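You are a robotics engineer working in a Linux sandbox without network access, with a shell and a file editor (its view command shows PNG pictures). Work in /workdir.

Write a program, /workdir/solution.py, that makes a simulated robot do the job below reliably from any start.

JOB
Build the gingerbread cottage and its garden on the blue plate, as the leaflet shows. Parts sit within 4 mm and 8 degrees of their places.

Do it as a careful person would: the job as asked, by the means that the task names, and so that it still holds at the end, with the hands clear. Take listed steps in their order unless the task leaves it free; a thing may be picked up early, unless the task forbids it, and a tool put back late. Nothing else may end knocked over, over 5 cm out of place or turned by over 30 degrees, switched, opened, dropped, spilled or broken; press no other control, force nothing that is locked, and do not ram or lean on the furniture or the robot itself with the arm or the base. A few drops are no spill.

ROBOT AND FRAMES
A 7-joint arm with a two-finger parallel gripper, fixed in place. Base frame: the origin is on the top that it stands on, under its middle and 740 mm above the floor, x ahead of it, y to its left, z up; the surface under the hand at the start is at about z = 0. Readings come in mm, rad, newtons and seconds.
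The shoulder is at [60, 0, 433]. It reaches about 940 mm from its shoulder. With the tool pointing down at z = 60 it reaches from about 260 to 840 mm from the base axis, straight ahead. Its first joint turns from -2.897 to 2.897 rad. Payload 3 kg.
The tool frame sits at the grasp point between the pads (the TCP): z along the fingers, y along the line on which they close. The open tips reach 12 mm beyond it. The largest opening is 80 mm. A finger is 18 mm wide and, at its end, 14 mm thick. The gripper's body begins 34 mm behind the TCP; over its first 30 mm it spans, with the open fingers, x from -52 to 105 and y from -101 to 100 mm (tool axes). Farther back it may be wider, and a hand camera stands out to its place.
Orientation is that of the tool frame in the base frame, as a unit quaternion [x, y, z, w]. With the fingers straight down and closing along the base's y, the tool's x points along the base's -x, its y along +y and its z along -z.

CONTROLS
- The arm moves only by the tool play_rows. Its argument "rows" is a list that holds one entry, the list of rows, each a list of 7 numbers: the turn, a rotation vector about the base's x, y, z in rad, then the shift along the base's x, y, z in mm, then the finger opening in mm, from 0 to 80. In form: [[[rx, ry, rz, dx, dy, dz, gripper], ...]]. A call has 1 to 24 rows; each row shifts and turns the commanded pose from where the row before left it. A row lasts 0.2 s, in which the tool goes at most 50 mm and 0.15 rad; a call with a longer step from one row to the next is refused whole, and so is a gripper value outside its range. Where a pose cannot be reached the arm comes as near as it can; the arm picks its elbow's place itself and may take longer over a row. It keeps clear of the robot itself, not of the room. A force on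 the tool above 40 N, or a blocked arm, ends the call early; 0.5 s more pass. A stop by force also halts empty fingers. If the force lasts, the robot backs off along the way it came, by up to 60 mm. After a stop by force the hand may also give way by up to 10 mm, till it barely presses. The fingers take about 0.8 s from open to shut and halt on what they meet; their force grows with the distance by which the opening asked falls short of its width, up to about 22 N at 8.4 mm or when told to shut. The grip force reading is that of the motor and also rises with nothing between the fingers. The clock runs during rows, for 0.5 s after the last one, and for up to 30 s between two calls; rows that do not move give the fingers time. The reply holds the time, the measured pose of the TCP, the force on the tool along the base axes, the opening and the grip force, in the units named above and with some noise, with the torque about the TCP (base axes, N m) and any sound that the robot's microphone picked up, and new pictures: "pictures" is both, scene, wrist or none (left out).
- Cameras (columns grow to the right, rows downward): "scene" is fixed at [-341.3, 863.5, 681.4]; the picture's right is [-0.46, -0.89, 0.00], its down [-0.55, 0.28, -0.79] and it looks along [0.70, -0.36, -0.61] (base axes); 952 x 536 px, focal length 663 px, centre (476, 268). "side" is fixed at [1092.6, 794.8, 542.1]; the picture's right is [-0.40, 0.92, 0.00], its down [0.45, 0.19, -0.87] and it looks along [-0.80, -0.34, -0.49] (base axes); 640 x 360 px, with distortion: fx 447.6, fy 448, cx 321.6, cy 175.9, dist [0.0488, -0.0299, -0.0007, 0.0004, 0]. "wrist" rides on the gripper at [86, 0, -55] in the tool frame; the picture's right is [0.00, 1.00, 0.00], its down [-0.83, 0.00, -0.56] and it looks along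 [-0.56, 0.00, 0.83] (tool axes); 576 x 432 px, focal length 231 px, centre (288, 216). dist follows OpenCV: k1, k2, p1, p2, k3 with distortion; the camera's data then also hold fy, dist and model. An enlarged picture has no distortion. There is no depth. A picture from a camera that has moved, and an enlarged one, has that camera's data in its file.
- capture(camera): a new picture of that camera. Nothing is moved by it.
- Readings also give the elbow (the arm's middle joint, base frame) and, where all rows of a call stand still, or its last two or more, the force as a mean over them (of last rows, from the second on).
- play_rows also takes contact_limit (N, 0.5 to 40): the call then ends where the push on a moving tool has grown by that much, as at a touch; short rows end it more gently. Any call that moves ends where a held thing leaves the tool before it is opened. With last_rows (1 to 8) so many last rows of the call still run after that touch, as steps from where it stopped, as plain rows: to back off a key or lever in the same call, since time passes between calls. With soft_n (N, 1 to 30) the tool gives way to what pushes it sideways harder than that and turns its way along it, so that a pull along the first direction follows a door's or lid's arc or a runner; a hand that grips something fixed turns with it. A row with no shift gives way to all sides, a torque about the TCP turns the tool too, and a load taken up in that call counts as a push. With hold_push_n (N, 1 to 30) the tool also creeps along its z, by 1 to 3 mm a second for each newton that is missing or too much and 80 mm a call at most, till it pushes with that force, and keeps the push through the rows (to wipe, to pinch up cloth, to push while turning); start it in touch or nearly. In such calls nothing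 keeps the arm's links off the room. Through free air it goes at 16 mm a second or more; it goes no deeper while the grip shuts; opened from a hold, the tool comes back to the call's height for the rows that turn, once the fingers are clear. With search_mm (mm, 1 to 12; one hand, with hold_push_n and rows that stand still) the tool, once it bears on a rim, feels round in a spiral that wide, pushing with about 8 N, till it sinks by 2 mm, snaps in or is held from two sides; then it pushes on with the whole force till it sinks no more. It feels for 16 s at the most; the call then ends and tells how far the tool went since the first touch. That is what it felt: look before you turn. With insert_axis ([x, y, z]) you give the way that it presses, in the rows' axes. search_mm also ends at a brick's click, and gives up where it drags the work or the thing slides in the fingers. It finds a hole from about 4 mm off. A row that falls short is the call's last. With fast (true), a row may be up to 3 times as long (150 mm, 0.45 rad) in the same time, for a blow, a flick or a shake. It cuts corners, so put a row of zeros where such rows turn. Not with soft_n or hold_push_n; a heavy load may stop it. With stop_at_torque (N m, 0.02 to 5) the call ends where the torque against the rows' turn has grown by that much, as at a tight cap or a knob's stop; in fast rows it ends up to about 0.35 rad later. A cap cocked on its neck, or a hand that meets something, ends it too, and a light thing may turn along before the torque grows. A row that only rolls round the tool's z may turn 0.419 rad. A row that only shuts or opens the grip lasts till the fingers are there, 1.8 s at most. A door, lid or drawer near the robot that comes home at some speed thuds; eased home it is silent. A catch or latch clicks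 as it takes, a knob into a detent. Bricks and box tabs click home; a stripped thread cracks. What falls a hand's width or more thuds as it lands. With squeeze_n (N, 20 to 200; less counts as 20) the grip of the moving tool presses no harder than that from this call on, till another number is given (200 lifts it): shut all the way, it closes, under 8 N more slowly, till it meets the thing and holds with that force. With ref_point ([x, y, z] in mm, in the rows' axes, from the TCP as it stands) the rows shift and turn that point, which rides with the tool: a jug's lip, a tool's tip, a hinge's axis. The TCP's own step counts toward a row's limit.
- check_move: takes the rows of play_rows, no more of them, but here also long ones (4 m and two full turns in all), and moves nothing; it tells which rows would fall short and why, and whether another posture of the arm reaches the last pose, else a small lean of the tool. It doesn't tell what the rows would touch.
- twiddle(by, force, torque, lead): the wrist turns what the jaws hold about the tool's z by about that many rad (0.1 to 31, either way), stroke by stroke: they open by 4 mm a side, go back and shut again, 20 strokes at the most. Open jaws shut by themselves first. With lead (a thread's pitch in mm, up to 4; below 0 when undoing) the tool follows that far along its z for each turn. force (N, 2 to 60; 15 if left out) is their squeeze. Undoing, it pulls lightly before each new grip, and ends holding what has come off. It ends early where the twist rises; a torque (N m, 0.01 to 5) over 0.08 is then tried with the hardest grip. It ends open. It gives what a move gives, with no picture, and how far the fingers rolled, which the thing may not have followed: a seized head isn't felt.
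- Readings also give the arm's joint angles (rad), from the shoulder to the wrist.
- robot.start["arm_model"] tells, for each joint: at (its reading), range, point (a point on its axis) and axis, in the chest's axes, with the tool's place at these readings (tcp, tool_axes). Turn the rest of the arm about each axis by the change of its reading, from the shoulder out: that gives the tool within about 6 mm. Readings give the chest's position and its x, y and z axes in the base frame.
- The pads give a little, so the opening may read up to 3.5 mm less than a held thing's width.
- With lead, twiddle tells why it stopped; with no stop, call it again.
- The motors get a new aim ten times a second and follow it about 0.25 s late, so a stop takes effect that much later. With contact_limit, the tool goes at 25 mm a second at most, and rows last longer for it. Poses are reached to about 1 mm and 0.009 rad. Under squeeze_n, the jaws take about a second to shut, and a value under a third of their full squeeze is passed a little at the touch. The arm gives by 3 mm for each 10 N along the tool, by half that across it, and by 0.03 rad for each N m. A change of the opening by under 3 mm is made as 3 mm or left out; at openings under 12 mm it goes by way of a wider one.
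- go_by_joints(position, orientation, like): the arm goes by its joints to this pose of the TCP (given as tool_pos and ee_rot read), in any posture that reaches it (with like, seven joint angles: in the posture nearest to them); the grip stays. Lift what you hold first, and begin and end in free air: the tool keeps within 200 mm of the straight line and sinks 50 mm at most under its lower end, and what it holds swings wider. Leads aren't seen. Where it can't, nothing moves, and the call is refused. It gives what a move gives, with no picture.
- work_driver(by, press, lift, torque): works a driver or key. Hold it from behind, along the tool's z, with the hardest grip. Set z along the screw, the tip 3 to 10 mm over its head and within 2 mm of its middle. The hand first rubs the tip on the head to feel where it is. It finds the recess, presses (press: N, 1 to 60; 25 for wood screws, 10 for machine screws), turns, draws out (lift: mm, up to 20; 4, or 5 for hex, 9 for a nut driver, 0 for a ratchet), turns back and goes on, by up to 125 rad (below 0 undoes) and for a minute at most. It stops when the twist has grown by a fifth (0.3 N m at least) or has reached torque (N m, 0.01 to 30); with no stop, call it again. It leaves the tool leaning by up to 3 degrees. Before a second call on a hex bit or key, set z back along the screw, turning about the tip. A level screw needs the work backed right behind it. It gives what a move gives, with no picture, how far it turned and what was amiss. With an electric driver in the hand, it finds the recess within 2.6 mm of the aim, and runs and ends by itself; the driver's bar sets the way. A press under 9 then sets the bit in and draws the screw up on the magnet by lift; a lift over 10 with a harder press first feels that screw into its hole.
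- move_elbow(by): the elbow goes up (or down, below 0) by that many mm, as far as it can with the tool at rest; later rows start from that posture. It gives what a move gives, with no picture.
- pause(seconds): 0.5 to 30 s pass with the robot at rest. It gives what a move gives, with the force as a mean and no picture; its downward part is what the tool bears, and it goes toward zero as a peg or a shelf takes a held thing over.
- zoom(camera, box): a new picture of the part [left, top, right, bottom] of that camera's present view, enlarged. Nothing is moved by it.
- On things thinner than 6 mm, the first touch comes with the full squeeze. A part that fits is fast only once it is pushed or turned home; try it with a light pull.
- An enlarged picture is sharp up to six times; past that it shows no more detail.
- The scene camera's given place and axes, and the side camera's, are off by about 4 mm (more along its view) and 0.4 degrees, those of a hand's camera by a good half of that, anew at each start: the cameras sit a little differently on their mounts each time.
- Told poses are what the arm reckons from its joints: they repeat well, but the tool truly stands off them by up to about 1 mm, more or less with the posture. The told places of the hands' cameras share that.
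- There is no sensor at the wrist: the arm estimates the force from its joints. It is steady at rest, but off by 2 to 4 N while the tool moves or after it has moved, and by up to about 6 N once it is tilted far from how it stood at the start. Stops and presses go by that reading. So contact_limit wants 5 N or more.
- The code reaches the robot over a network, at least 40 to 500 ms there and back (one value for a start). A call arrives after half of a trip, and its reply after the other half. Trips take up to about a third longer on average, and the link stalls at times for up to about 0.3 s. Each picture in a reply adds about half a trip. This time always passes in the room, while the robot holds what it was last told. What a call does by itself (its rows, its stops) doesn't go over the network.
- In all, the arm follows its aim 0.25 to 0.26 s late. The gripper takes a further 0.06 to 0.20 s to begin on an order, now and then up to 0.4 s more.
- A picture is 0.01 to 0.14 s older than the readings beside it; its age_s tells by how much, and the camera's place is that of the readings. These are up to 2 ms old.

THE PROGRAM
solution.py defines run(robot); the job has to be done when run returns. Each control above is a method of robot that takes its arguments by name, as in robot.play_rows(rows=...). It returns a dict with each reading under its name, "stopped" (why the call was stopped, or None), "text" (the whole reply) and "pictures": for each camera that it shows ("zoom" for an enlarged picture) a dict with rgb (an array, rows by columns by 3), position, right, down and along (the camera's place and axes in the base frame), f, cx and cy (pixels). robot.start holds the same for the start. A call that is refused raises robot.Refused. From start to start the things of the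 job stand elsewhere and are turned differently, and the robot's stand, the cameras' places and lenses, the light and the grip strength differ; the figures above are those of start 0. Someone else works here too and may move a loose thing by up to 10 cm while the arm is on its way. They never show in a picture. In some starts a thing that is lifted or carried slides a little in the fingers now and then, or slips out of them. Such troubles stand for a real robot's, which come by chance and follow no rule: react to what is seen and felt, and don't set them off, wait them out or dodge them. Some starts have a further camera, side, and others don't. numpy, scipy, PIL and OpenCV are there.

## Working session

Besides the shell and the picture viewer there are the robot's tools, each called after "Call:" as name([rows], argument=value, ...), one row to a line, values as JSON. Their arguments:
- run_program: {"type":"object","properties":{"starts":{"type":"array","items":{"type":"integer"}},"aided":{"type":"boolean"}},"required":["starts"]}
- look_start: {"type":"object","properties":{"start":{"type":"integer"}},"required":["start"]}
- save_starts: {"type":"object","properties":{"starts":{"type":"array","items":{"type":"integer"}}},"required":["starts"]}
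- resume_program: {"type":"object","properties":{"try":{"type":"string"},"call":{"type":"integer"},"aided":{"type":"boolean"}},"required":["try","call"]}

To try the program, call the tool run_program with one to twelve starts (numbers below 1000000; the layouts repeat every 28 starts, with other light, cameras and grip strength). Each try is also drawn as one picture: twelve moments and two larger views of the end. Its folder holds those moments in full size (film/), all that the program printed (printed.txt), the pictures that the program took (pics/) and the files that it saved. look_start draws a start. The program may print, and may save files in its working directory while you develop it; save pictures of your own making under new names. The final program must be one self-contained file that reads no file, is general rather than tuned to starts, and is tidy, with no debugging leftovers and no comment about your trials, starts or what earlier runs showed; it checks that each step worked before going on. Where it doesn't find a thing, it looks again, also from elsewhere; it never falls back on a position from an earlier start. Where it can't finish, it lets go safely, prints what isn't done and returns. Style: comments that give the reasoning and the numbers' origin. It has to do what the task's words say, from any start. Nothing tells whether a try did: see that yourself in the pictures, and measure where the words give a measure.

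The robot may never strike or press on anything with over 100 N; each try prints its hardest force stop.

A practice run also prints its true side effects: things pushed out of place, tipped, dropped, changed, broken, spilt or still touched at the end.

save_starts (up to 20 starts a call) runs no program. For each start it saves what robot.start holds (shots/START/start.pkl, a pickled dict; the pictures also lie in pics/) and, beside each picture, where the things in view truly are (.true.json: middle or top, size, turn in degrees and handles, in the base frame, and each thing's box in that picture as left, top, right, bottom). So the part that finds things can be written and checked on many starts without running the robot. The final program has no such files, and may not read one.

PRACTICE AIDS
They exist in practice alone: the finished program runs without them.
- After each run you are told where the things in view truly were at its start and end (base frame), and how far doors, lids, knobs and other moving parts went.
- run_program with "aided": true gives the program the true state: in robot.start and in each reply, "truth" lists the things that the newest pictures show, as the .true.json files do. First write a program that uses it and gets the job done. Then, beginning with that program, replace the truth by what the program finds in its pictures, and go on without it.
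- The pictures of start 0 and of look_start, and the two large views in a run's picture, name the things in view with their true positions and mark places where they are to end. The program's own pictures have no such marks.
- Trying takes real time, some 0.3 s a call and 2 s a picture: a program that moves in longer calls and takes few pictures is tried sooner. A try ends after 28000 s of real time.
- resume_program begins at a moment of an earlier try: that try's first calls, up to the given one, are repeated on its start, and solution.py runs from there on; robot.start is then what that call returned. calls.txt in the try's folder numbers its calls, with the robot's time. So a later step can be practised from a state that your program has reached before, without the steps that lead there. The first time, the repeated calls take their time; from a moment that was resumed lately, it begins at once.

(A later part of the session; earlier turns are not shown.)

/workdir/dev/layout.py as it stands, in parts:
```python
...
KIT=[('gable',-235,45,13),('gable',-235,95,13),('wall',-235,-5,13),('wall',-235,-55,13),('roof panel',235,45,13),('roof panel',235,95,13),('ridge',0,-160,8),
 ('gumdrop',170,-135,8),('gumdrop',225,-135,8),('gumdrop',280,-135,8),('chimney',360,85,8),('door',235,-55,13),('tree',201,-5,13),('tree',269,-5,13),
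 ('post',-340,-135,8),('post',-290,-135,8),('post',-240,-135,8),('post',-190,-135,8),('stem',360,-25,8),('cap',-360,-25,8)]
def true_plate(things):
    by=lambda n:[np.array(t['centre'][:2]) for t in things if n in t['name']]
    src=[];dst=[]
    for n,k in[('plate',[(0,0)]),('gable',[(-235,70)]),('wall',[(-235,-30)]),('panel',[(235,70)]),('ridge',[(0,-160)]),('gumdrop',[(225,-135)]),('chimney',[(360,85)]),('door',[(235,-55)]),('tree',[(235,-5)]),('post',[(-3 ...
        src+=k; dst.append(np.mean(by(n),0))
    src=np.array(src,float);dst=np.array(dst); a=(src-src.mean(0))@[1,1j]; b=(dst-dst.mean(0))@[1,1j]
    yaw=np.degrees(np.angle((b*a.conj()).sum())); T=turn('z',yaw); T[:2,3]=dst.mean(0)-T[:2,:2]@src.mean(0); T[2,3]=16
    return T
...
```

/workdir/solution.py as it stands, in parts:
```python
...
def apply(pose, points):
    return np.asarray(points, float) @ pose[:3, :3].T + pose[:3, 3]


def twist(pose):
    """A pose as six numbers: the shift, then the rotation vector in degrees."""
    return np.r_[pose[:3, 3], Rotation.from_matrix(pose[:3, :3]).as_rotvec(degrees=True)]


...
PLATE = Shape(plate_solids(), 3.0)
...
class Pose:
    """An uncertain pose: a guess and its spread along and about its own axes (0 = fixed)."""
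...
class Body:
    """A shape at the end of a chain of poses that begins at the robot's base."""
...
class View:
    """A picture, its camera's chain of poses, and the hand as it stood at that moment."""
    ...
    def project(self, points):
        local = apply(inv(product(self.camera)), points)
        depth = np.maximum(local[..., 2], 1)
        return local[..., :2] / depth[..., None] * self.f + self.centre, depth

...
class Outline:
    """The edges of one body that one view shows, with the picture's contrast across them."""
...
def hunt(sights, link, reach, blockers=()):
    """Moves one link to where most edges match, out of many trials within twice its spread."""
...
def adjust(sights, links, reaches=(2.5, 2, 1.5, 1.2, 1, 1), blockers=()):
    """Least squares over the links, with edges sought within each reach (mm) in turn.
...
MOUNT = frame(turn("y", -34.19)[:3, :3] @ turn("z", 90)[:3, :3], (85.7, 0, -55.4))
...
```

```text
None [-0.66 -0.14  0.5   0.01  0.34  0.15] [1.297, 0.321, -0.147, 2.375, 0.117, 0.454, 1.114] -63
None [ 0.12  0.44  0.36 -0.04 -0.15 -0.24] [0.857, 0.642, 0.028, 1.965, 0.445, 0.848, 0.585] -54
None [-0.33 -0.42  0.    0.    0.    0.12] [1.011, 0.534, 0.117, 2.105, -0.122, 0.508, -0.293] 27
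None [-0.41  0.75  0.4   0.23 -0.01  0.27] [0.572, 0.403, 0.433, 2.288, -0.344, 0.508, -1.801] 122
None [-0.65 -0.01  0.4  -0.06 -0.06 -0.36] [0.29, 0.548, 0.592, 1.976, -0.03, 0.925, -2.227] 129
None [-0.36  0.78 -0.1   0.01  0.26  0.41] [0.398, 0.339, 0.646, 2.454, -0.471, 0.456, -2.505] 169
None [-1.01 -0.28 -0.8  -0.57 -0.09 -0.3 ] [0.593, 0.618, 0.173, 1.548, -0.11, 0.991, -0.798] 52
None [ 1.13 -0.83  0.6   0.23  0.12 -0.15] [0.826, 0.604, -0.079, 1.571, 0.052, 0.974, 0.712] -39
None [-0.34 -0.17 -0.5   0.12 -0.34  0.08] [1.117, 0.141, 0.01, 2.286, -0.01, 0.714, 1.121] -58
None [ 0.38  0.63  0.4  -0.11 -0.12  0.31] [1.367, 0.009, 0.319, 2.468, -0.007, 0.665, 1.677] -89
None [ 1.03 -1.16  0.7  -0.08  0.24 -0.13] [1.328, -0.031, 0.328, 2.517, 0.019, 0.658, 0.051] 4
real 45.15519070625305

start 12: the program ran to its end; ended at 47 s after 33 calls; force stops 0; side effects: none; picture: runs/008_start12/film.png
truly, at the start (base frame, mm): cottage plate middle [277.0, 455.0, 28.0], turned -180.0 degrees; gingerbread gable middle [512.0, 411.0, 67.0], turned -180.0 degrees; gingerbread gable middle [512.0, 361.0, 67.0], turned -180.0 degrees; gingerbread wall middle [511.0, 511.0, 46.0], turned -180.0 degrees; gingerbread wall middle [512.0, 461.0, 46.0], turned -180.0 degrees; gingerbread roof panel middle [42.0, 408.0, 42.0], turned -180.0 degrees; gingerbread roof panel middle [42.0, 358.0, 42.0], turned -180.0 degrees; wafer ridge middle [276.0, 615.0, 23.0], turned -90.0 degrees; orange gumdrop middle [106.0, 589.0, 17.0], turned -180.0 degrees; orange gumdrop middle [51.0, 588.0, 17.0], turned -180.0 degrees; orange gumdrop middle [-4.0, 588.0, 17.0], turned -180.0 degrees; biscuit door middle [41.0, 508.0, 39.0], turned -180.0 degrees; biscuit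 tree middle [76.0, 459.0, 53.0], turned -180.0 degrees; biscuit tree middle [8.0, 458.0, 53.0], turned -180.0 degrees; fudge chimney middle [-83.0, 368.0, 71.0], turned -180.0 degrees; peppermint post middle [616.0, 592.0, 28.0], turned -180.0 degrees
truly, at the end (base frame, mm): cottage plate middle [277.0, 455.0, 28.0], turned -180.0 degrees; gingerbread gable middle [512.0, 411.0, 67.0], turned -180.0 degrees; gingerbread gable middle [512.0, 361.0, 67.0], turned -180.0 degrees; gingerbread wall middle [511.0, 511.0, 46.0], turned -180.0 degrees; gingerbread wall middle [512.0, 461.0, 46.0], turned -180.0 degrees; gingerbread roof panel middle [42.0, 408.0, 42.0], turned -180.0 degrees; gingerbread roof panel middle [42.0, 358.0, 42.0], turned -180.0 degrees; wafer ridge middle [276.0, 615.0, 23.0], turned -90.0 degrees; orange gumdrop middle [106.0, 589.0, 17.0], turned -180.0 degrees; orange gumdrop middle [51.0, 588.0, 17.0], turned -180.0 degrees; orange gumdrop middle [-4.0, 588.0, 17.0], turned -180.0 degrees; biscuit door middle [41.0, 508.0, 39.0], turned -180.0 degrees; biscuit tree middle [76.0, 459.0, 53.0], turned -180.0 degrees; biscuit tree middle [8.0, 458.0, 53.0], turned -180.0 degrees; fudge chimney middle [-83.0, 368.0, 71.0], turned -180.0 degrees; peppermint post middle [616.0, 592.0, 28.0], turned -180.0 degrees
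None [-0.2  -0.31  0.7  -0.16  0.02  0.11] [1.208, -0.134, -0.101, 2.421, -0.017, 0.855, -0.251] 21
None [0.71 0.   0.   0.23 0.11 0.04] [1.358, 0.295, -0.162, 2.417, 0.11, 0.438, 1.127] -63
None [-0.51 -0.16 -0.49  0.   -0.04 -0.28] [0.902, 0.618, 0.016, 2.009, 0.463, 0.838, 0.565] -53
None [-0.33 -0.46 -0.2  -0.33 -0.16  0.13] [1.056, 0.51, 0.108, 2.15, -0.103, 0.485, -0.304] 27
None [ 0.11 -0.08 -0.2   0.57  0.11  0.04] [0.621, 0.372, 0.419, 2.334, -0.321, 0.476, -1.819] 123
None [-0.05  0.2   0.39 -0.17 -0.15 -0.26] [0.33, 0.51, 0.576, 2.025, 0.003, 0.902, -2.251] 129
None [ 0.25 -0.33 -0.5  -0.09  0.21  0.41] [0.454, 0.304, 0.632, 2.492, -0.44, 0.435, -2.519] 169
None [ 0.3   0.4   0.8  -0.08  0.24 -0.16] [0.62, 0.548, 0.15, 1.669, -0.101, 0.935, -0.766] 51
None [-0.1  -0.3  -0.6  -0.23 -0.23  0.23] [0.883, 0.541, -0.126, 1.677, 0.08, 0.925, 0.731] -41
None [ 0.1   0.    0.5   0.11 -0.34 -0.23] [1.148, 0.115, 0.019, 2.327, -0.01, 0.7, 1.171] -61
None [ 0.  -0.3 -0.3  0.   0.   0. ] [1.396, 0.023, 0.333, 2.449, -0.01, 0.67, 1.738] -92
None [0.1  0.5  0.1  0.16 0.32 0.32] [1.346, -0.014, 0.363, 2.494, 0.005, 0.668, 0.138] -1
real 46.49197959899902

start 20: the program ran to its end; ended at 52 s after 33 calls; force stops 0; side effects: none; picture: runs/008_start20/film.png
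truly, at the start (base frame, mm): cottage plate middle [329.0, 448.0, 28.0], turned -179.0 degrees; gingerbread gable middle [565.0, 408.0, 67.0], turned -179.0 degrees; gingerbread gable middle [566.0, 358.0, 67.0], turned -179.0 degrees; gingerbread wall middle [563.0, 508.0, 46.0], turned -179.0 degrees; gingerbread wall middle [564.0, 458.0, 46.0], turned -179.0 degrees; gingerbread roof panel middle [95.0, 398.0, 42.0], turned -179.0 degrees; gingerbread roof panel middle [96.0, 348.0, 42.0], turned -179.0 degrees; wafer ridge middle [326.0, 608.0, 23.0], turned -89.0 degrees; orange gumdrop middle [156.0, 580.0, 17.0], turned -179.0 degrees; orange gumdrop middle [101.0, 579.0, 17.0], turned -179.0 degrees; orange gumdrop middle [46.0, 578.0, 17.0], turned -179.0 degrees; biscuit door middle [93.0, 498.0, 39.0], turned -179.0 degrees; biscuit tree middle [128.0, 449.0, 53.0], turned -179.0 degrees; biscuit tree middle [60.0, 448.0, 53.0], turned -179.0 degrees; fudge chimney middle [-29.0, 356.0, 71.0], turned -179.0 degrees; peppermint post middle [666.0, 590.0, 28.0], turned -179.0 degrees
truly, at the end (base frame, mm): cottage plate middle [329.0, 448.0, 28.0], turned -179.0 degrees; gingerbread gable middle [565.0, 408.0, 67.0], turned -179.0 degrees; gingerbread gable middle [566.0, 358.0, 67.0], turned -179.0 degrees; gingerbread wall middle [563.0, 508.0, 46.0], turned -179.0 degrees; gingerbread wall middle [564.0, 458.0, 46.0], turned -179.0 degrees; gingerbread roof panel middle [95.0, 398.0, 42.0], turned -179.0 degrees; gingerbread roof panel middle [96.0, 348.0, 42.0], turned -179.0 degrees; wafer ridge middle [326.0, 608.0, 23.0], turned -89.0 degrees; orange gumdrop middle [156.0, 580.0, 17.0], turned -179.0 degrees; orange gumdrop middle [101.0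, 579.0, 17.0], turned -179.0 degrees; orange gumdrop middle [46.0, 578.0, 17.0], turned -179.0 degrees; biscuit door middle [93.0, 498.0, 39.0], turned -179.0 degrees; biscuit tree middle [128.0, 449.0, 53.0], turned -179.0 degrees; biscuit tree middle [60.0, 448.0, 53.0], turned -179.0 degrees; fudge chimney middle [-29.0, 356.0, 71.0], turned -179.0 degrees; peppermint post middle [666.0, 590.0, 28.0], turned -179.0 degrees
None [ 0.06 -0.77 -0.3   0.02  0.16 -0.19] [1.183, -0.082, -0.171, 2.36, -0.019, 0.866, -0.265] 22
None [-0.15 -0.2   0.4   0.11 -0.01  0.13] [1.318, 0.337, -0.218, 2.354, 0.159, 0.464, 1.08] -63
None [ 0.2  -0.34  1.17 -0.02  0.09  0.04] [0.888, 0.66, -0.063, 1.932, 0.511, 0.888, 0.55] -54
None [-0.51 -0.14 -1.4  -0.17 -0.15 -0.22] [1.011, 0.541, 0.063, 2.084, -0.056, 0.515, -0.349] 27
None [ 0.36 -0.15  0.8   0.    0.    0.13] [0.586, 0.408, 0.37, 2.262, -0.297, 0.515, -1.841] 122
None [-0.43 -0.15 -0.32  0.16 -0.53  0.08] [0.325, 0.539, 0.497, 1.944, 0.038, 0.939, -2.269] 129
None [0.6  0.53 0.1  0.19 0.45 0.02] [0.445, 0.33, 0.552, 2.438, -0.403, 0.443, -2.566] 169
None [-0.92  0.52 -0.8  -0.4  -0.08  0.35] [0.63, 0.663, 0.087, 1.464, -0.056, 1.019, -0.855] 54
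None [ 0.32 -0.65  0.5   0.11  0.12  0.08] [0.876, 0.663, -0.195, 1.48, 0.141, 1.014, 0.63] -38
None [-1.15  0.12 -0.3   0.   -0.23 -0.38] [1.164, 0.155, -0.094, 2.269, 0.017, 0.717, 1.035] -55
None [ 0.8  -0.46  0.1  -0.    0.11 -0.03] [1.405, -0.024, 0.22, 2.506, 0.01, 0.658, 1.6] -85
None [ 0.12 -0.57 -0.2   0.08  0.08  0.27] [1.388, -0.061, 0.208, 2.55, 0.019, 0.653, -0.003] 7
real 53.31463980674744

start 22: the program ran to its end; ended at 43 s after 33 calls; force stops 0; side effects: none; picture: runs/008_start22/film.png
truly, at the start (base frame, mm): cottage plate middle [370.0, 396.0, 28.0], turned 179.0 degrees; gingerbread gable middle [604.0, 347.0, 67.0], turned 179.0 degrees; gingerbread gable middle [603.0, 297.0, 67.0], turned 179.0 degrees; gingerbread wall middle [606.0, 447.0, 46.0], turned 179.0 degrees; gingerbread wall middle [605.0, 397.0, 46.0], turned 179.0 degrees; gingerbread roof panel middle [134.0, 354.0, 42.0], turned 179.0 degrees; gingerbread roof panel middle [134.0, 304.0, 42.0], turned 179.0 degrees; wafer ridge middle [372.0, 556.0, 23.0], turned -91.0 degrees; orange gumdrop middle [202.0, 533.0, 17.0], turned 179.0 degrees; orange gumdrop middle [147.0, 534.0, 17.0], turned 179.0 degrees; orange gumdrop middle [92.0, 535.0, 17.0], turned 179.0 degrees; biscuit door middle [136.0, 454.0, 39.0], turned 179.0 degrees; biscuit tree middle [169.0, 404.0, 53.0], turned 179.0 degrees; biscuit tree middle [101.0, 405.0, 53.0], turned 179.0 degrees; fudge chimney middle [9.0, 316.0, 71.0], turned 179.0 degrees; peppermint post middle [712.0, 526.0, 28.0], turned 179.0 degrees
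truly, at the end (base frame, mm): cottage plate middle [370.0, 396.0, 28.0], turned 179.0 degrees; gingerbread gable middle [604.0, 347.0, 67.0], turned 179.0 degrees; gingerbread gable middle [603.0, 297.0, 67.0], turned 179.0 degrees; gingerbread wall middle [606.0, 447.0, 46.0], turned 179.0 degrees; gingerbread wall middle [605.0, 397.0, 46.0], turned 179.0 degrees; gingerbread roof panel middle [134.0, 354.0, 42.0], turned 179.0 degrees; gingerbread roof panel middle [134.0, 304.0, 42.0], turned 179.0 degrees; wafer ridge middle [372.0, 556.0, 23.0], turned -91.0 degrees; orange gumdrop middle [202.0, 533.0, 17.0], turned 179.0 degrees; orange gumdrop middle [147.0, 534.0, 17.0], turned 179.0 degrees; orange gumdrop middle [92.0, 535.0, 17.0], turned 179.0 degrees; biscuit door middle [136.0, 454.0, 39.0], turned 179.0 degrees; biscuit tree middle [169.0, 404.0, 53.0], turned 179.0 degrees; biscuit tree middle [101.0, 405.0, 53.0], turned 179.0 degrees; fudge chimney middle [9.0, 316.0, 71.0], turned 179.0 degrees; peppermint post middle [712.0, 526.0, 28.0], turned 179.0 degrees
None [-0.13 -0.41  0.7  -0.06  0.1  -0.21] [0.712, -0.138, 0.175, 2.424, 0.03, 0.857, -0.305] 22
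None [ 0.17  0.04 -0.1   0.1  -0.13  0.5 ] [0.81, 0.29, 0.138, 2.424, -0.098, 0.431, 1.267] -63
None [ 0.67 -0.07  0.06  0.08 -0.01 -0.58] [0.436, 0.635, 0.267, 2.025, 0.255, 0.792, 0.686] -53
None [ 0.2   0.41 -0.8   0.02  0.16  0.27] [0.586, 0.536, 0.347, 2.147, -0.363, 0.515, -0.131] 27
None [ 0.2  -0.27  0.8  -0.23  0.03  0.04] [0.11, 0.457, 0.696, 2.307, -0.576, 0.552, -1.655] 123
None [ 0.07  0.05 -0.61  0.22 -0.32 -0.03] [-0.159, 0.642, 0.864, 2.016, -0.251, 0.93, -2.087] 129
None [ 0.18 -0.19  0.9   0.    0.    0.  ] [-0.08, 0.426, 0.913, 2.468, -0.724, 0.517, -2.344] 169
None [ 0.34  1.37  0.3  -0.32  0.16 -0.11] [0.255, 0.695, 0.436, 1.487, -0.319, 1.037, -0.787] 58
None [-0.89  0.37  0.    0.12  0.23  0.26] [0.489, 0.648, 0.166, 1.501, -0.117, 1.005, 0.703] -34
None [ 0.44 -0.74 -0.2  -0.12 -0.11 -0.31] [0.642, 0.103, 0.307, 2.347, -0.051, 0.695, 0.998] -50
None [-0.7   0.3   0.2   0.23 -0.12 -0.2 ] [0.922, -0.162, 0.627, 2.635, 0.155, 0.649, 1.429] -80
None [ 0.08 -0.24  0.3  -0.08  0.24 -0.03] [1.075, -0.187, 0.438, 2.677, 0.134, 0.644, -0.155] 12
real 45.16774129867554

start 25: the program ran to its end; ended at 52 s after 33 calls; force stops 0; side effects: none; picture: runs/008_start25/film.png
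truly, at the start (base frame, mm): cottage plate middle [574.0, 78.0, 28.0], turned 135.0 degrees; gingerbread gable middle [707.0, -121.0, 67.0], turned 135.0 degrees; gingerbread gable middle [672.0, -156.0, 67.0], turned 135.0 degrees; gingerbread wall middle [778.0, -50.0, 46.0], turned 135.0 degrees; gingerbread wall middle [743.0, -85.0, 46.0], turned 135.0 degrees; gingerbread roof panel middle [376.0, 213.0, 42.0], turned 135.0 degrees; gingerbread roof panel middle [341.0, 178.0, 42.0], turned 135.0 degrees; wafer ridge middle [688.0, 191.0, 23.0], turned -135.0 degrees; orange gumdrop middle [550.0, 294.0, 17.0], turned 135.0 degrees; orange gumdrop middle [511.0, 333.0, 17.0], turned 135.0 degrees; orange gumdrop middle [473.0, 372.0, 17.0], turned 135.0 degrees; biscuit door middle [447.0, 283.0, 39.0], turned 135.0 degrees; biscuit tree middle [436.0, 224.0, 53.0], turned 135.0 degrees; biscuit tree middle [388.0, 272.0, 53.0], turned 135.0 degrees; fudge chimney middle [260.0, 274.0, 71.0], turned 135.0 degrees; peppermint post middle [909.0, -68.0, 28.0], turned 135.0 degrees
truly, at the end (base frame, mm): cottage plate middle [574.0, 78.0, 28.0], turned 135.0 degrees; gingerbread gable middle [707.0, -121.0, 67.0], turned 135.0 degrees; gingerbread gable middle [672.0, -156.0, 67.0], turned 135.0 degrees; gingerbread wall middle [778.0, -50.0, 46.0], turned 135.0 degrees; gingerbread wall middle [743.0, -85.0, 46.0], turned 135.0 degrees; gingerbread roof panel middle [376.0, 213.0, 42.0], turned 135.0 degrees; gingerbread roof panel middle [341.0, 178.0, 42.0], turned 135.0 degrees; wafer ridge middle [688.0, 191.0, 23.0], turned -135.0 degrees; orange gumdrop middle [550.0, 294.0, 17.0], turned 135.0 degrees; orange gumdrop middle [511.0, 333.0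, 17.0], turned 135.0 degrees; orange gumdrop middle [473.0, 372.0, 17.0], turned 135.0 degrees; biscuit door middle [447.0, 283.0, 39.0], turned 135.0 degrees; biscuit tree middle [436.0, 224.0, 53.0], turned 135.0 degrees; biscuit tree middle [388.0, 272.0, 53.0], turned 135.0 degrees; fudge chimney middle [260.0, 274.0, 71.0], turned 135.0 degrees; peppermint post middle [909.0, -68.0, 28.0], turned 135.0 degrees
None [ 0.31  0.35 -0.2   0.2   0.17  0.08] [-0.199, -0.093, 0.326, 2.367, 0.033, 0.866, -0.379] 21
None [-1.02 -0.11  0.3   0.   -0.26 -0.16] [-0.058, 0.33, 0.237, 2.37, -0.18, 0.456, 1.239] -62
None [-0.09  0.39 -0.74 -0.29 -0.04  0.23] [-0.394, 0.707, 0.361, 1.925, 0.12, 0.845, 0.742] -54
None [ 0.03 -0.12  1.3   0.29  0.22 -0.07] [-0.274, 0.602, 0.461, 2.079, -0.497, 0.571, -0.117] 27
None [ 0.31 -0.35 -0.3  -0.26 -0.   -0.31] [-0.745, 0.559, 0.81, 2.227, -0.709, 0.635, -1.648] 123
None [ 0.35  0.44 -0.18  0.25 -0.24  0.25] [-0.927, 0.77, 0.935, 1.902, -0.394, 1.019, -2.044] 128
None [-0.34 -0.32 -0.2  -0.34  0.24 -0.08] [-0.939, 0.55, 1.016, 2.398, -0.883, 0.621, -2.321] 169
None [-0.3   0.48  1.5  -0.06 -0.15 -0.18] [-0.546, 0.77, 0.527, 1.4, -0.405, 1.08, -0.74] 54
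None [ 0.62 -0.13  0.    0.02 -0.26  0.28] [-0.333, 0.7, 0.262, 1.431, -0.197, 1.035, 0.761] -38
None [-0.85 -0.06  0.4   0.19  0.17  0.18] [-0.236, 0.162, 0.426, 2.278, -0.099, 0.724, 1.051] -55
None [ 0.01  0.51 -0.6   0.15  0.06 -0.33] [0.063, -0.113, 0.7, 2.58, 0.124, 0.656, 1.44] -83
None [-0.09 -0.69 -0.7  -0.19  0.17  0.08] [0.209, -0.14, 0.518, 2.62, 0.12, 0.651, -0.155] 9
real 50.85630202293396

start 26: the program ran to its end; ended at 48 s after 33 calls; force stops 0; side effects: none; picture: runs/008_start26/film.png
truly, at the start (base frame, mm): cottage plate middle [259.0, 457.0, 28.0], turned 179.0 degrees; gingerbread gable middle [494.0, 409.0, 67.0], turned 179.0 degrees; gingerbread gable middle [493.0, 359.0, 67.0], turned 179.0 degrees; gingerbread wall middle [495.0, 509.0, 46.0], turned 179.0 degrees; gingerbread wall middle [494.0, 459.0, 46.0], turned 179.0 degrees; gingerbread roof panel middle [24.0, 415.0, 42.0], turned 179.0 degrees; gingerbread roof panel middle [23.0, 365.0, 42.0], turned 179.0 degrees; wafer ridge middle [262.0, 617.0, 23.0], turned -91.0 degrees; orange gumdrop middle [91.0, 594.0, 17.0], turned 179.0 degrees; orange gumdrop middle [36.0, 595.0, 17.0], turned 179.0 degrees; orange gumdrop middle [-19.0, 596.0, 17.0], turned 179.0 degrees; biscuit door middle [25.0, 515.0, 39.0], turned 179.0 degrees; biscuit tree middle [59.0, 465.0, 53.0], turned 179.0 degrees; biscuit tree middle [-9.0, 466.0, 53.0], turned 179.0 degrees; fudge chimney middle [-102.0, 377.0, 71.0], turned 179.0 degrees; peppermint post middle [601.0, 587.0, 28.0], turned 179.0 degrees
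truly, at the end (base frame, mm): cottage plate middle [259.0, 457.0, 28.0], turned 179.0 degrees; gingerbread gable middle [494.0, 409.0, 67.0], turned 179.0 degrees; gingerbread gable middle [493.0, 359.0, 67.0], turned 179.0 degrees; gingerbread wall middle [495.0, 509.0, 46.0], turned 179.0 degrees; gingerbread wall middle [494.0, 459.0, 46.0], turned 179.0 degrees; gingerbread roof panel middle [24.0, 415.0, 42.0], turned 179.0 degrees; gingerbread roof panel middle [23.0, 365.0, 42.0], turned 179.0 degrees; wafer ridge middle [262.0, 617.0, 23.0], turned -91.0 degrees; orange gumdrop middle [91.0, 594.0, 17.0], turned 179.0 degrees; orange gumdrop middle [36.0, 595.0, 17.0], turned 179.0 degrees; orange gumdrop middle [-19.0, 596.0, 17.0], turned 179.0 degrees; biscuit door middle [25.0, 515.0, 39.0], turned 179.0 degrees; biscuit tree middle [59.0, 465.0, 53.0], turned 179.0 degrees; biscuit tree middle [-9.0, 466.0, 53.0], turned 179.0 degrees; fudge chimney middle [-102.0, 377.0, 71.0], turned 179.0 degrees; peppermint post middle [601.0, 587.0, 28.0], turned 179.0 degrees
None [ 0.45 -0.16  0.3  -0.24  0.1   0.27] [1.068, -0.152, 0.072, 2.44, 0.019, 0.855, -0.274] 21
None [-0.21  0.93 -0.1   0.46 -0.11 -0.  ] [1.197, 0.283, 0.017, 2.431, -0.023, 0.435, 1.225] -63
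None [ 0.86  0.41 -0.29 -0.18  0.18 -0.17] [0.766, 0.613, 0.187, 2.044, 0.344, 0.792, 0.644] -53
None [ 0.4  -0.02  1.1  -0.16 -0.   -0.03] [0.913, 0.518, 0.272, 2.166, -0.283, 0.489, -0.178] 27
None [-0.2  -0.17 -0.3   0.34 -0.11 -0.23] [0.449, 0.408, 0.609, 2.339, -0.475, 0.508, -1.712] 123
None [-0.39 -0.34 -0.44 -0.24 -0.17  0.15] [0.168, 0.574, 0.777, 2.042, -0.152, 0.909, -2.136] 129
None [-0.04  0.39  0.5   0.11  0.3   0.3 ] [0.267, 0.36, 0.826, 2.499, -0.614, 0.463, -2.396] 169
None [-0.01 -1.03 -0.3  -0.33 -0.32 -0.35] [0.449, 0.527, 0.358, 1.737, -0.215, 0.918, -0.665] 49
None [ 0.89 -0.96 -0.3   0.11 -0.12  0.15] [0.702, 0.496, 0.103, 1.747, -0.066, 0.902, 0.853] -43
None [ 0.36  0.26 -0.2   0.23  0.34  0.15] [0.923, 0.108, 0.274, 2.339, -0.038, 0.705, 1.246] -64
None [-0.7   0.3  -0.1   0.12  0.11 -0.08] [1.196, 0.058, 0.564, 2.414, -0.047, 0.681, 1.81] -95
None [ 0.77 -1.15  0.6  -0.41 -0.4  -0.35] [1.127, 0.005, 0.609, 2.475, 0.003, 0.654, 0.175] -3
real 45.77404475212097
```

```bash
cd /workdir/dev
cat > logs.py <<'E'
import sys,pickle,glob,os
src=''.join(open(f).read() for f in sorted(glob.glob('/workdir/src/p[1-9]*.py')))
exec(src,globals())
from layout import true_plate,kit_poses,KIT
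def mkview(l,mount,scene,spread=(0,)*6):
    tool=Pose(l['tool'],spread)
    v=View(dict(rgb=l['rgb'],f=l['f'],cx=l['c'][0],cy=l['c'][1]),[tool,mount] if l['cam']=='wrist' else [scene],tool,l['width']); v.rgb=l['rgb'].astype(np.float32); v.tag=l['tag']
    return v
def draw(v,bodies,blockers=(),k=1):
    im=cv2.resize(v.rgb[...,::-1].clip(0,255).astype(np.uint8),None,fx=k,fy=k,interpolation=cv2.INTER_LINEAR)
    for b in bodies:
        o=Outline(v,b,blockers)
        if len(o.chosen):
            for p in v.project(apply(b.pose,b.shape.edge[o.chosen]))[0]*k: im[int(p[1]),int(p[0])]=(0,255,0)
    return im
np.set_printoptions(suppress=True,linewidth=200,precision=2)
E
cat > cal.py <<'E'
from logs import *
import time
out={};ims=[]
for s in [0,1,3,6,8,9,10,12,20,22,25,26]:
    D=pickle.load(open(f'../runs/008_start{s}/log.pkl','rb')); P=true_plate(D['truth']); t0=time.time()
    mount=Pose(MOUNT,(2,2,3,.3,.3,.3)); scene=Pose(D['scene'],(4,4,8,.4,.4,.4))
    V=[mkview(l,mount,scene,(.4,.4,.4,.02,.02,.02)) for l in D['log']]
    plate=Body(PLATE,Pose(P,(3,3,3,.1,.1,1)))
    cal=[v for v in V if v.tag=='cal']; fing=[v for v in V if v.tag=='fing']
    S=[(v,plate) for v in cal]; links=[plate.chain[0],mount]+[v.tool for v in cal]
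    adjust(S,links,(5,5,4,3,2,2)); q=adjust(S,links); m1=twist(mount.value@inv(MOUNT)); p1=(mount.value-MOUNT)[:3,3]
    e1=twist(inv(P)@plate.pose); sh=np.array([v.tool.value[:3,3]-v.tool.guess[:3,3] for v in cal])
    m2=Pose(mount.value,(2,2,3,0,0,0))
    F=[]
    for v in fing:
        v.camera=[v.tool,m2]; F+=[(v,b) for b in v.fingers]
    hunt(F,m2,5); q2=adjust(F,[m2],(1.5,1,1,.7,.7,.5))
    hunt([(V[2],plate)],scene,20); q3=adjust([(V[2],plate)],[scene],(5,4,3,2,2,1.5,1,1))
    print(s,'%.2f %.2f %.2f'%(q,q2,q3),'plate',e1[[0,1,2,5]],'mount',p1,m1[3:],'fing-mount',(m2.value-mount.value)[:3,3],'shift',sh.std(0),'%.0fs'%(time.time()-t0))
    out[s]=dict(mount=mount.value,mount2=m2.value,scene=scene.value,plate=plate.pose)
    if s in(0,20): ims.append(np.hstack([draw(v,v.fingers) for v in fing]))
pickle.dump(out,open('cal8.pkl','wb')); cv2.imwrite('a.png',np.vstack(ims))
E
python3 cal.py
```

```text
0 0.83 0.76 0.88 plate [-0.26  0.72  1.41 -0.06] mount [ 0.19 -1.54 -2.62] [-0.17 -0.07 -0.11] fing-mount [0.05 0.21 0.1 ] shift [0.17 0.15 0.3 ] 1s
1 0.88 0.86 0.90 plate [-0.19  0.1   1.4   0.12] mount [-1.95 -0.75  1.73] [0.24 0.06 0.1 ] fing-mount [-0.2   0.01  0.83] shift [0.23 0.23 0.28] 1s
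3 0.87 0.85 0.80 plate [ 0.1  -0.33  1.56 -0.01] mount [-0.59 -0.93  1.12] [-0.02 -0.06  0.  ] fing-mount [-0.12  0.01  0.91] shift [0.21 0.14 0.13] 1s
6 0.85 0.86 0.88 plate [-0.69  0.33 -0.06  0.  ] mount [1.97 0.94 1.75] [ 0.16 -0.13 -0.2 ] fing-mount [ 0.1  -0.02 -1.47] shift [0.22 0.15 0.18] 1s
8 0.89 0.82 0.90 plate [0.44 0.35 1.18 0.07] mount [-0.85  0.87 -0.8 ] [ 0.04 -0.15 -0.1 ] fing-mount [-0.41 -0.05  1.13] shift [0.26 0.16 0.2 ] 1s
9 0.81 0.77 0.87 plate [-0.05 -0.52 -1.2   0.13] mount [ 3.13  1.18 -2.22] [0.37 0.13 0.07] fing-mount [ 0.74 -0.09 -2.1 ] shift [0.18 0.14 0.17] 1s
10 0.82 0.79 0.89 plate [-0.64 -0.24  2.25 -0.03] mount [ 0.65  0.68 -3.04] [-0.24  0.18  0.03] fing-mount [0.22 0.24 0.79] shift [0.11 0.22 0.32] 1s
12 0.89 0.80 0.92 plate [ 0.19 -0.22 -0.02  0.06] mount [ 1.26 -1.03 -1.01] [-0.1  -0.01  0.07] fing-mount [ 0.02 -0.01 -0.54] shift [0.13 0.1  0.12] 1s
20 0.82 0.84 0.87 plate [ 0.28 -0.43  1.86 -0.01] mount [-0.99 -1.08  2.4 ] [ 0.04 -0.03 -0.26] fing-mount [0.2  0.22 0.14] shift [0.11 0.11 0.25] 1s
22 0.88 0.75 0.88 plate [ 0.28 -0.32  0.46 -0.02] mount [-1.52  0.25 -1.39] [-0.01  0.07 -0.03] fing-mount [-0.19  0.07  0.13] shift [0.27 0.06 0.17] 1s
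25 0.81 0.78 0.94 plate [-0.09  0.24 -0.22 -0.13] mount [-2.85  1.1  -0.21] [ 0.06 -0.17 -0.07] fing-mount [-0.17 -0.28 -0.15] shift [0.38 0.28 0.62] 1s
26 0.82 0.79 0.87 plate [-0.28 -0.44 -0.45 -0.07] mount [ 1.86 -0.5  -1.82] [ 0.03 -0.02  0.11] fing-mount [ 0.43  0.01 -1.11] shift [0.18 0.14 0.18] 1s
```

View /workdir/dev/a.png

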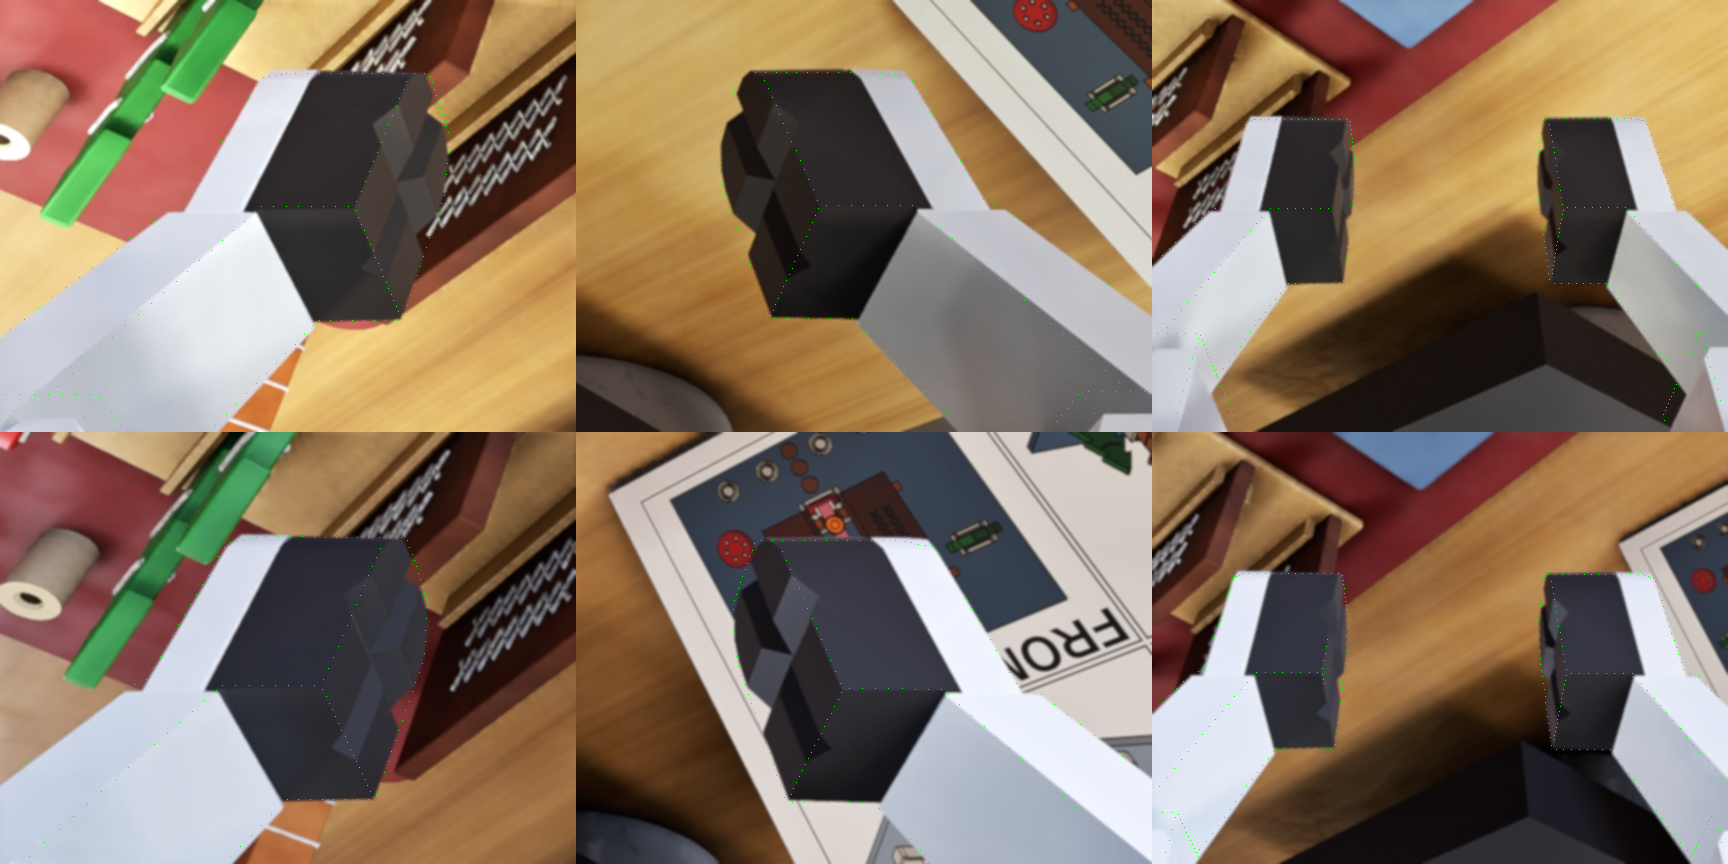

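```bash
cd /workdir; ls; ls src dev runs; wc -l src/*.py dev/*.py
```

```text
dev
pics
runs
shots
solution.py
src
start0
dev:
a.jpg
a.png
b.jpg
b.png
c.png
cal.py
cal8.pkl
col.py
d.png
e.png
explib.py
f2.py
f3.py
f4.py
f5.py
f6.py
f7.py
fitplate.py
l7.pkl
layout.py
logs.py
mfit.py
ov.py
ov0.jpg
ov1.jpg
plate18.pkl
plate18b.pkl
prog1.py
prog2.py
prog3.py
rel.py
sc14.pkl
tools.py

runs:
002_start1
004_start14
005_start14
006_start18
007_start18
008_start0
008_start1
008_start10
008_start12
008_start20
008_start22
008_start25
008_start26
008_start3
008_start6
008_start8
008_start9

src:
p1_shapes.py
p2_fit.py
p3_arm.py
  262 src/p1_shapes.py
  210 src/p2_fit.py
  130 src/p3_arm.py
   22 dev/cal.py
   24 dev/col.py
   40 dev/explib.py
   13 dev/f2.py
   20 dev/f3.py
   10 dev/f4.py
   15 dev/f5.py
   25 dev/f6.py
   15 dev/f7.py
   34 dev/fitplate.py
   20 dev/layout.py
   16 dev/logs.py
   98 dev/mfit.py
   19 dev/ov.py
   22 dev/prog1.py
   22 dev/prog2.py
   32 dev/prog3.py
   14 dev/rel.py
   25 dev/tools.py
 1088 total
```

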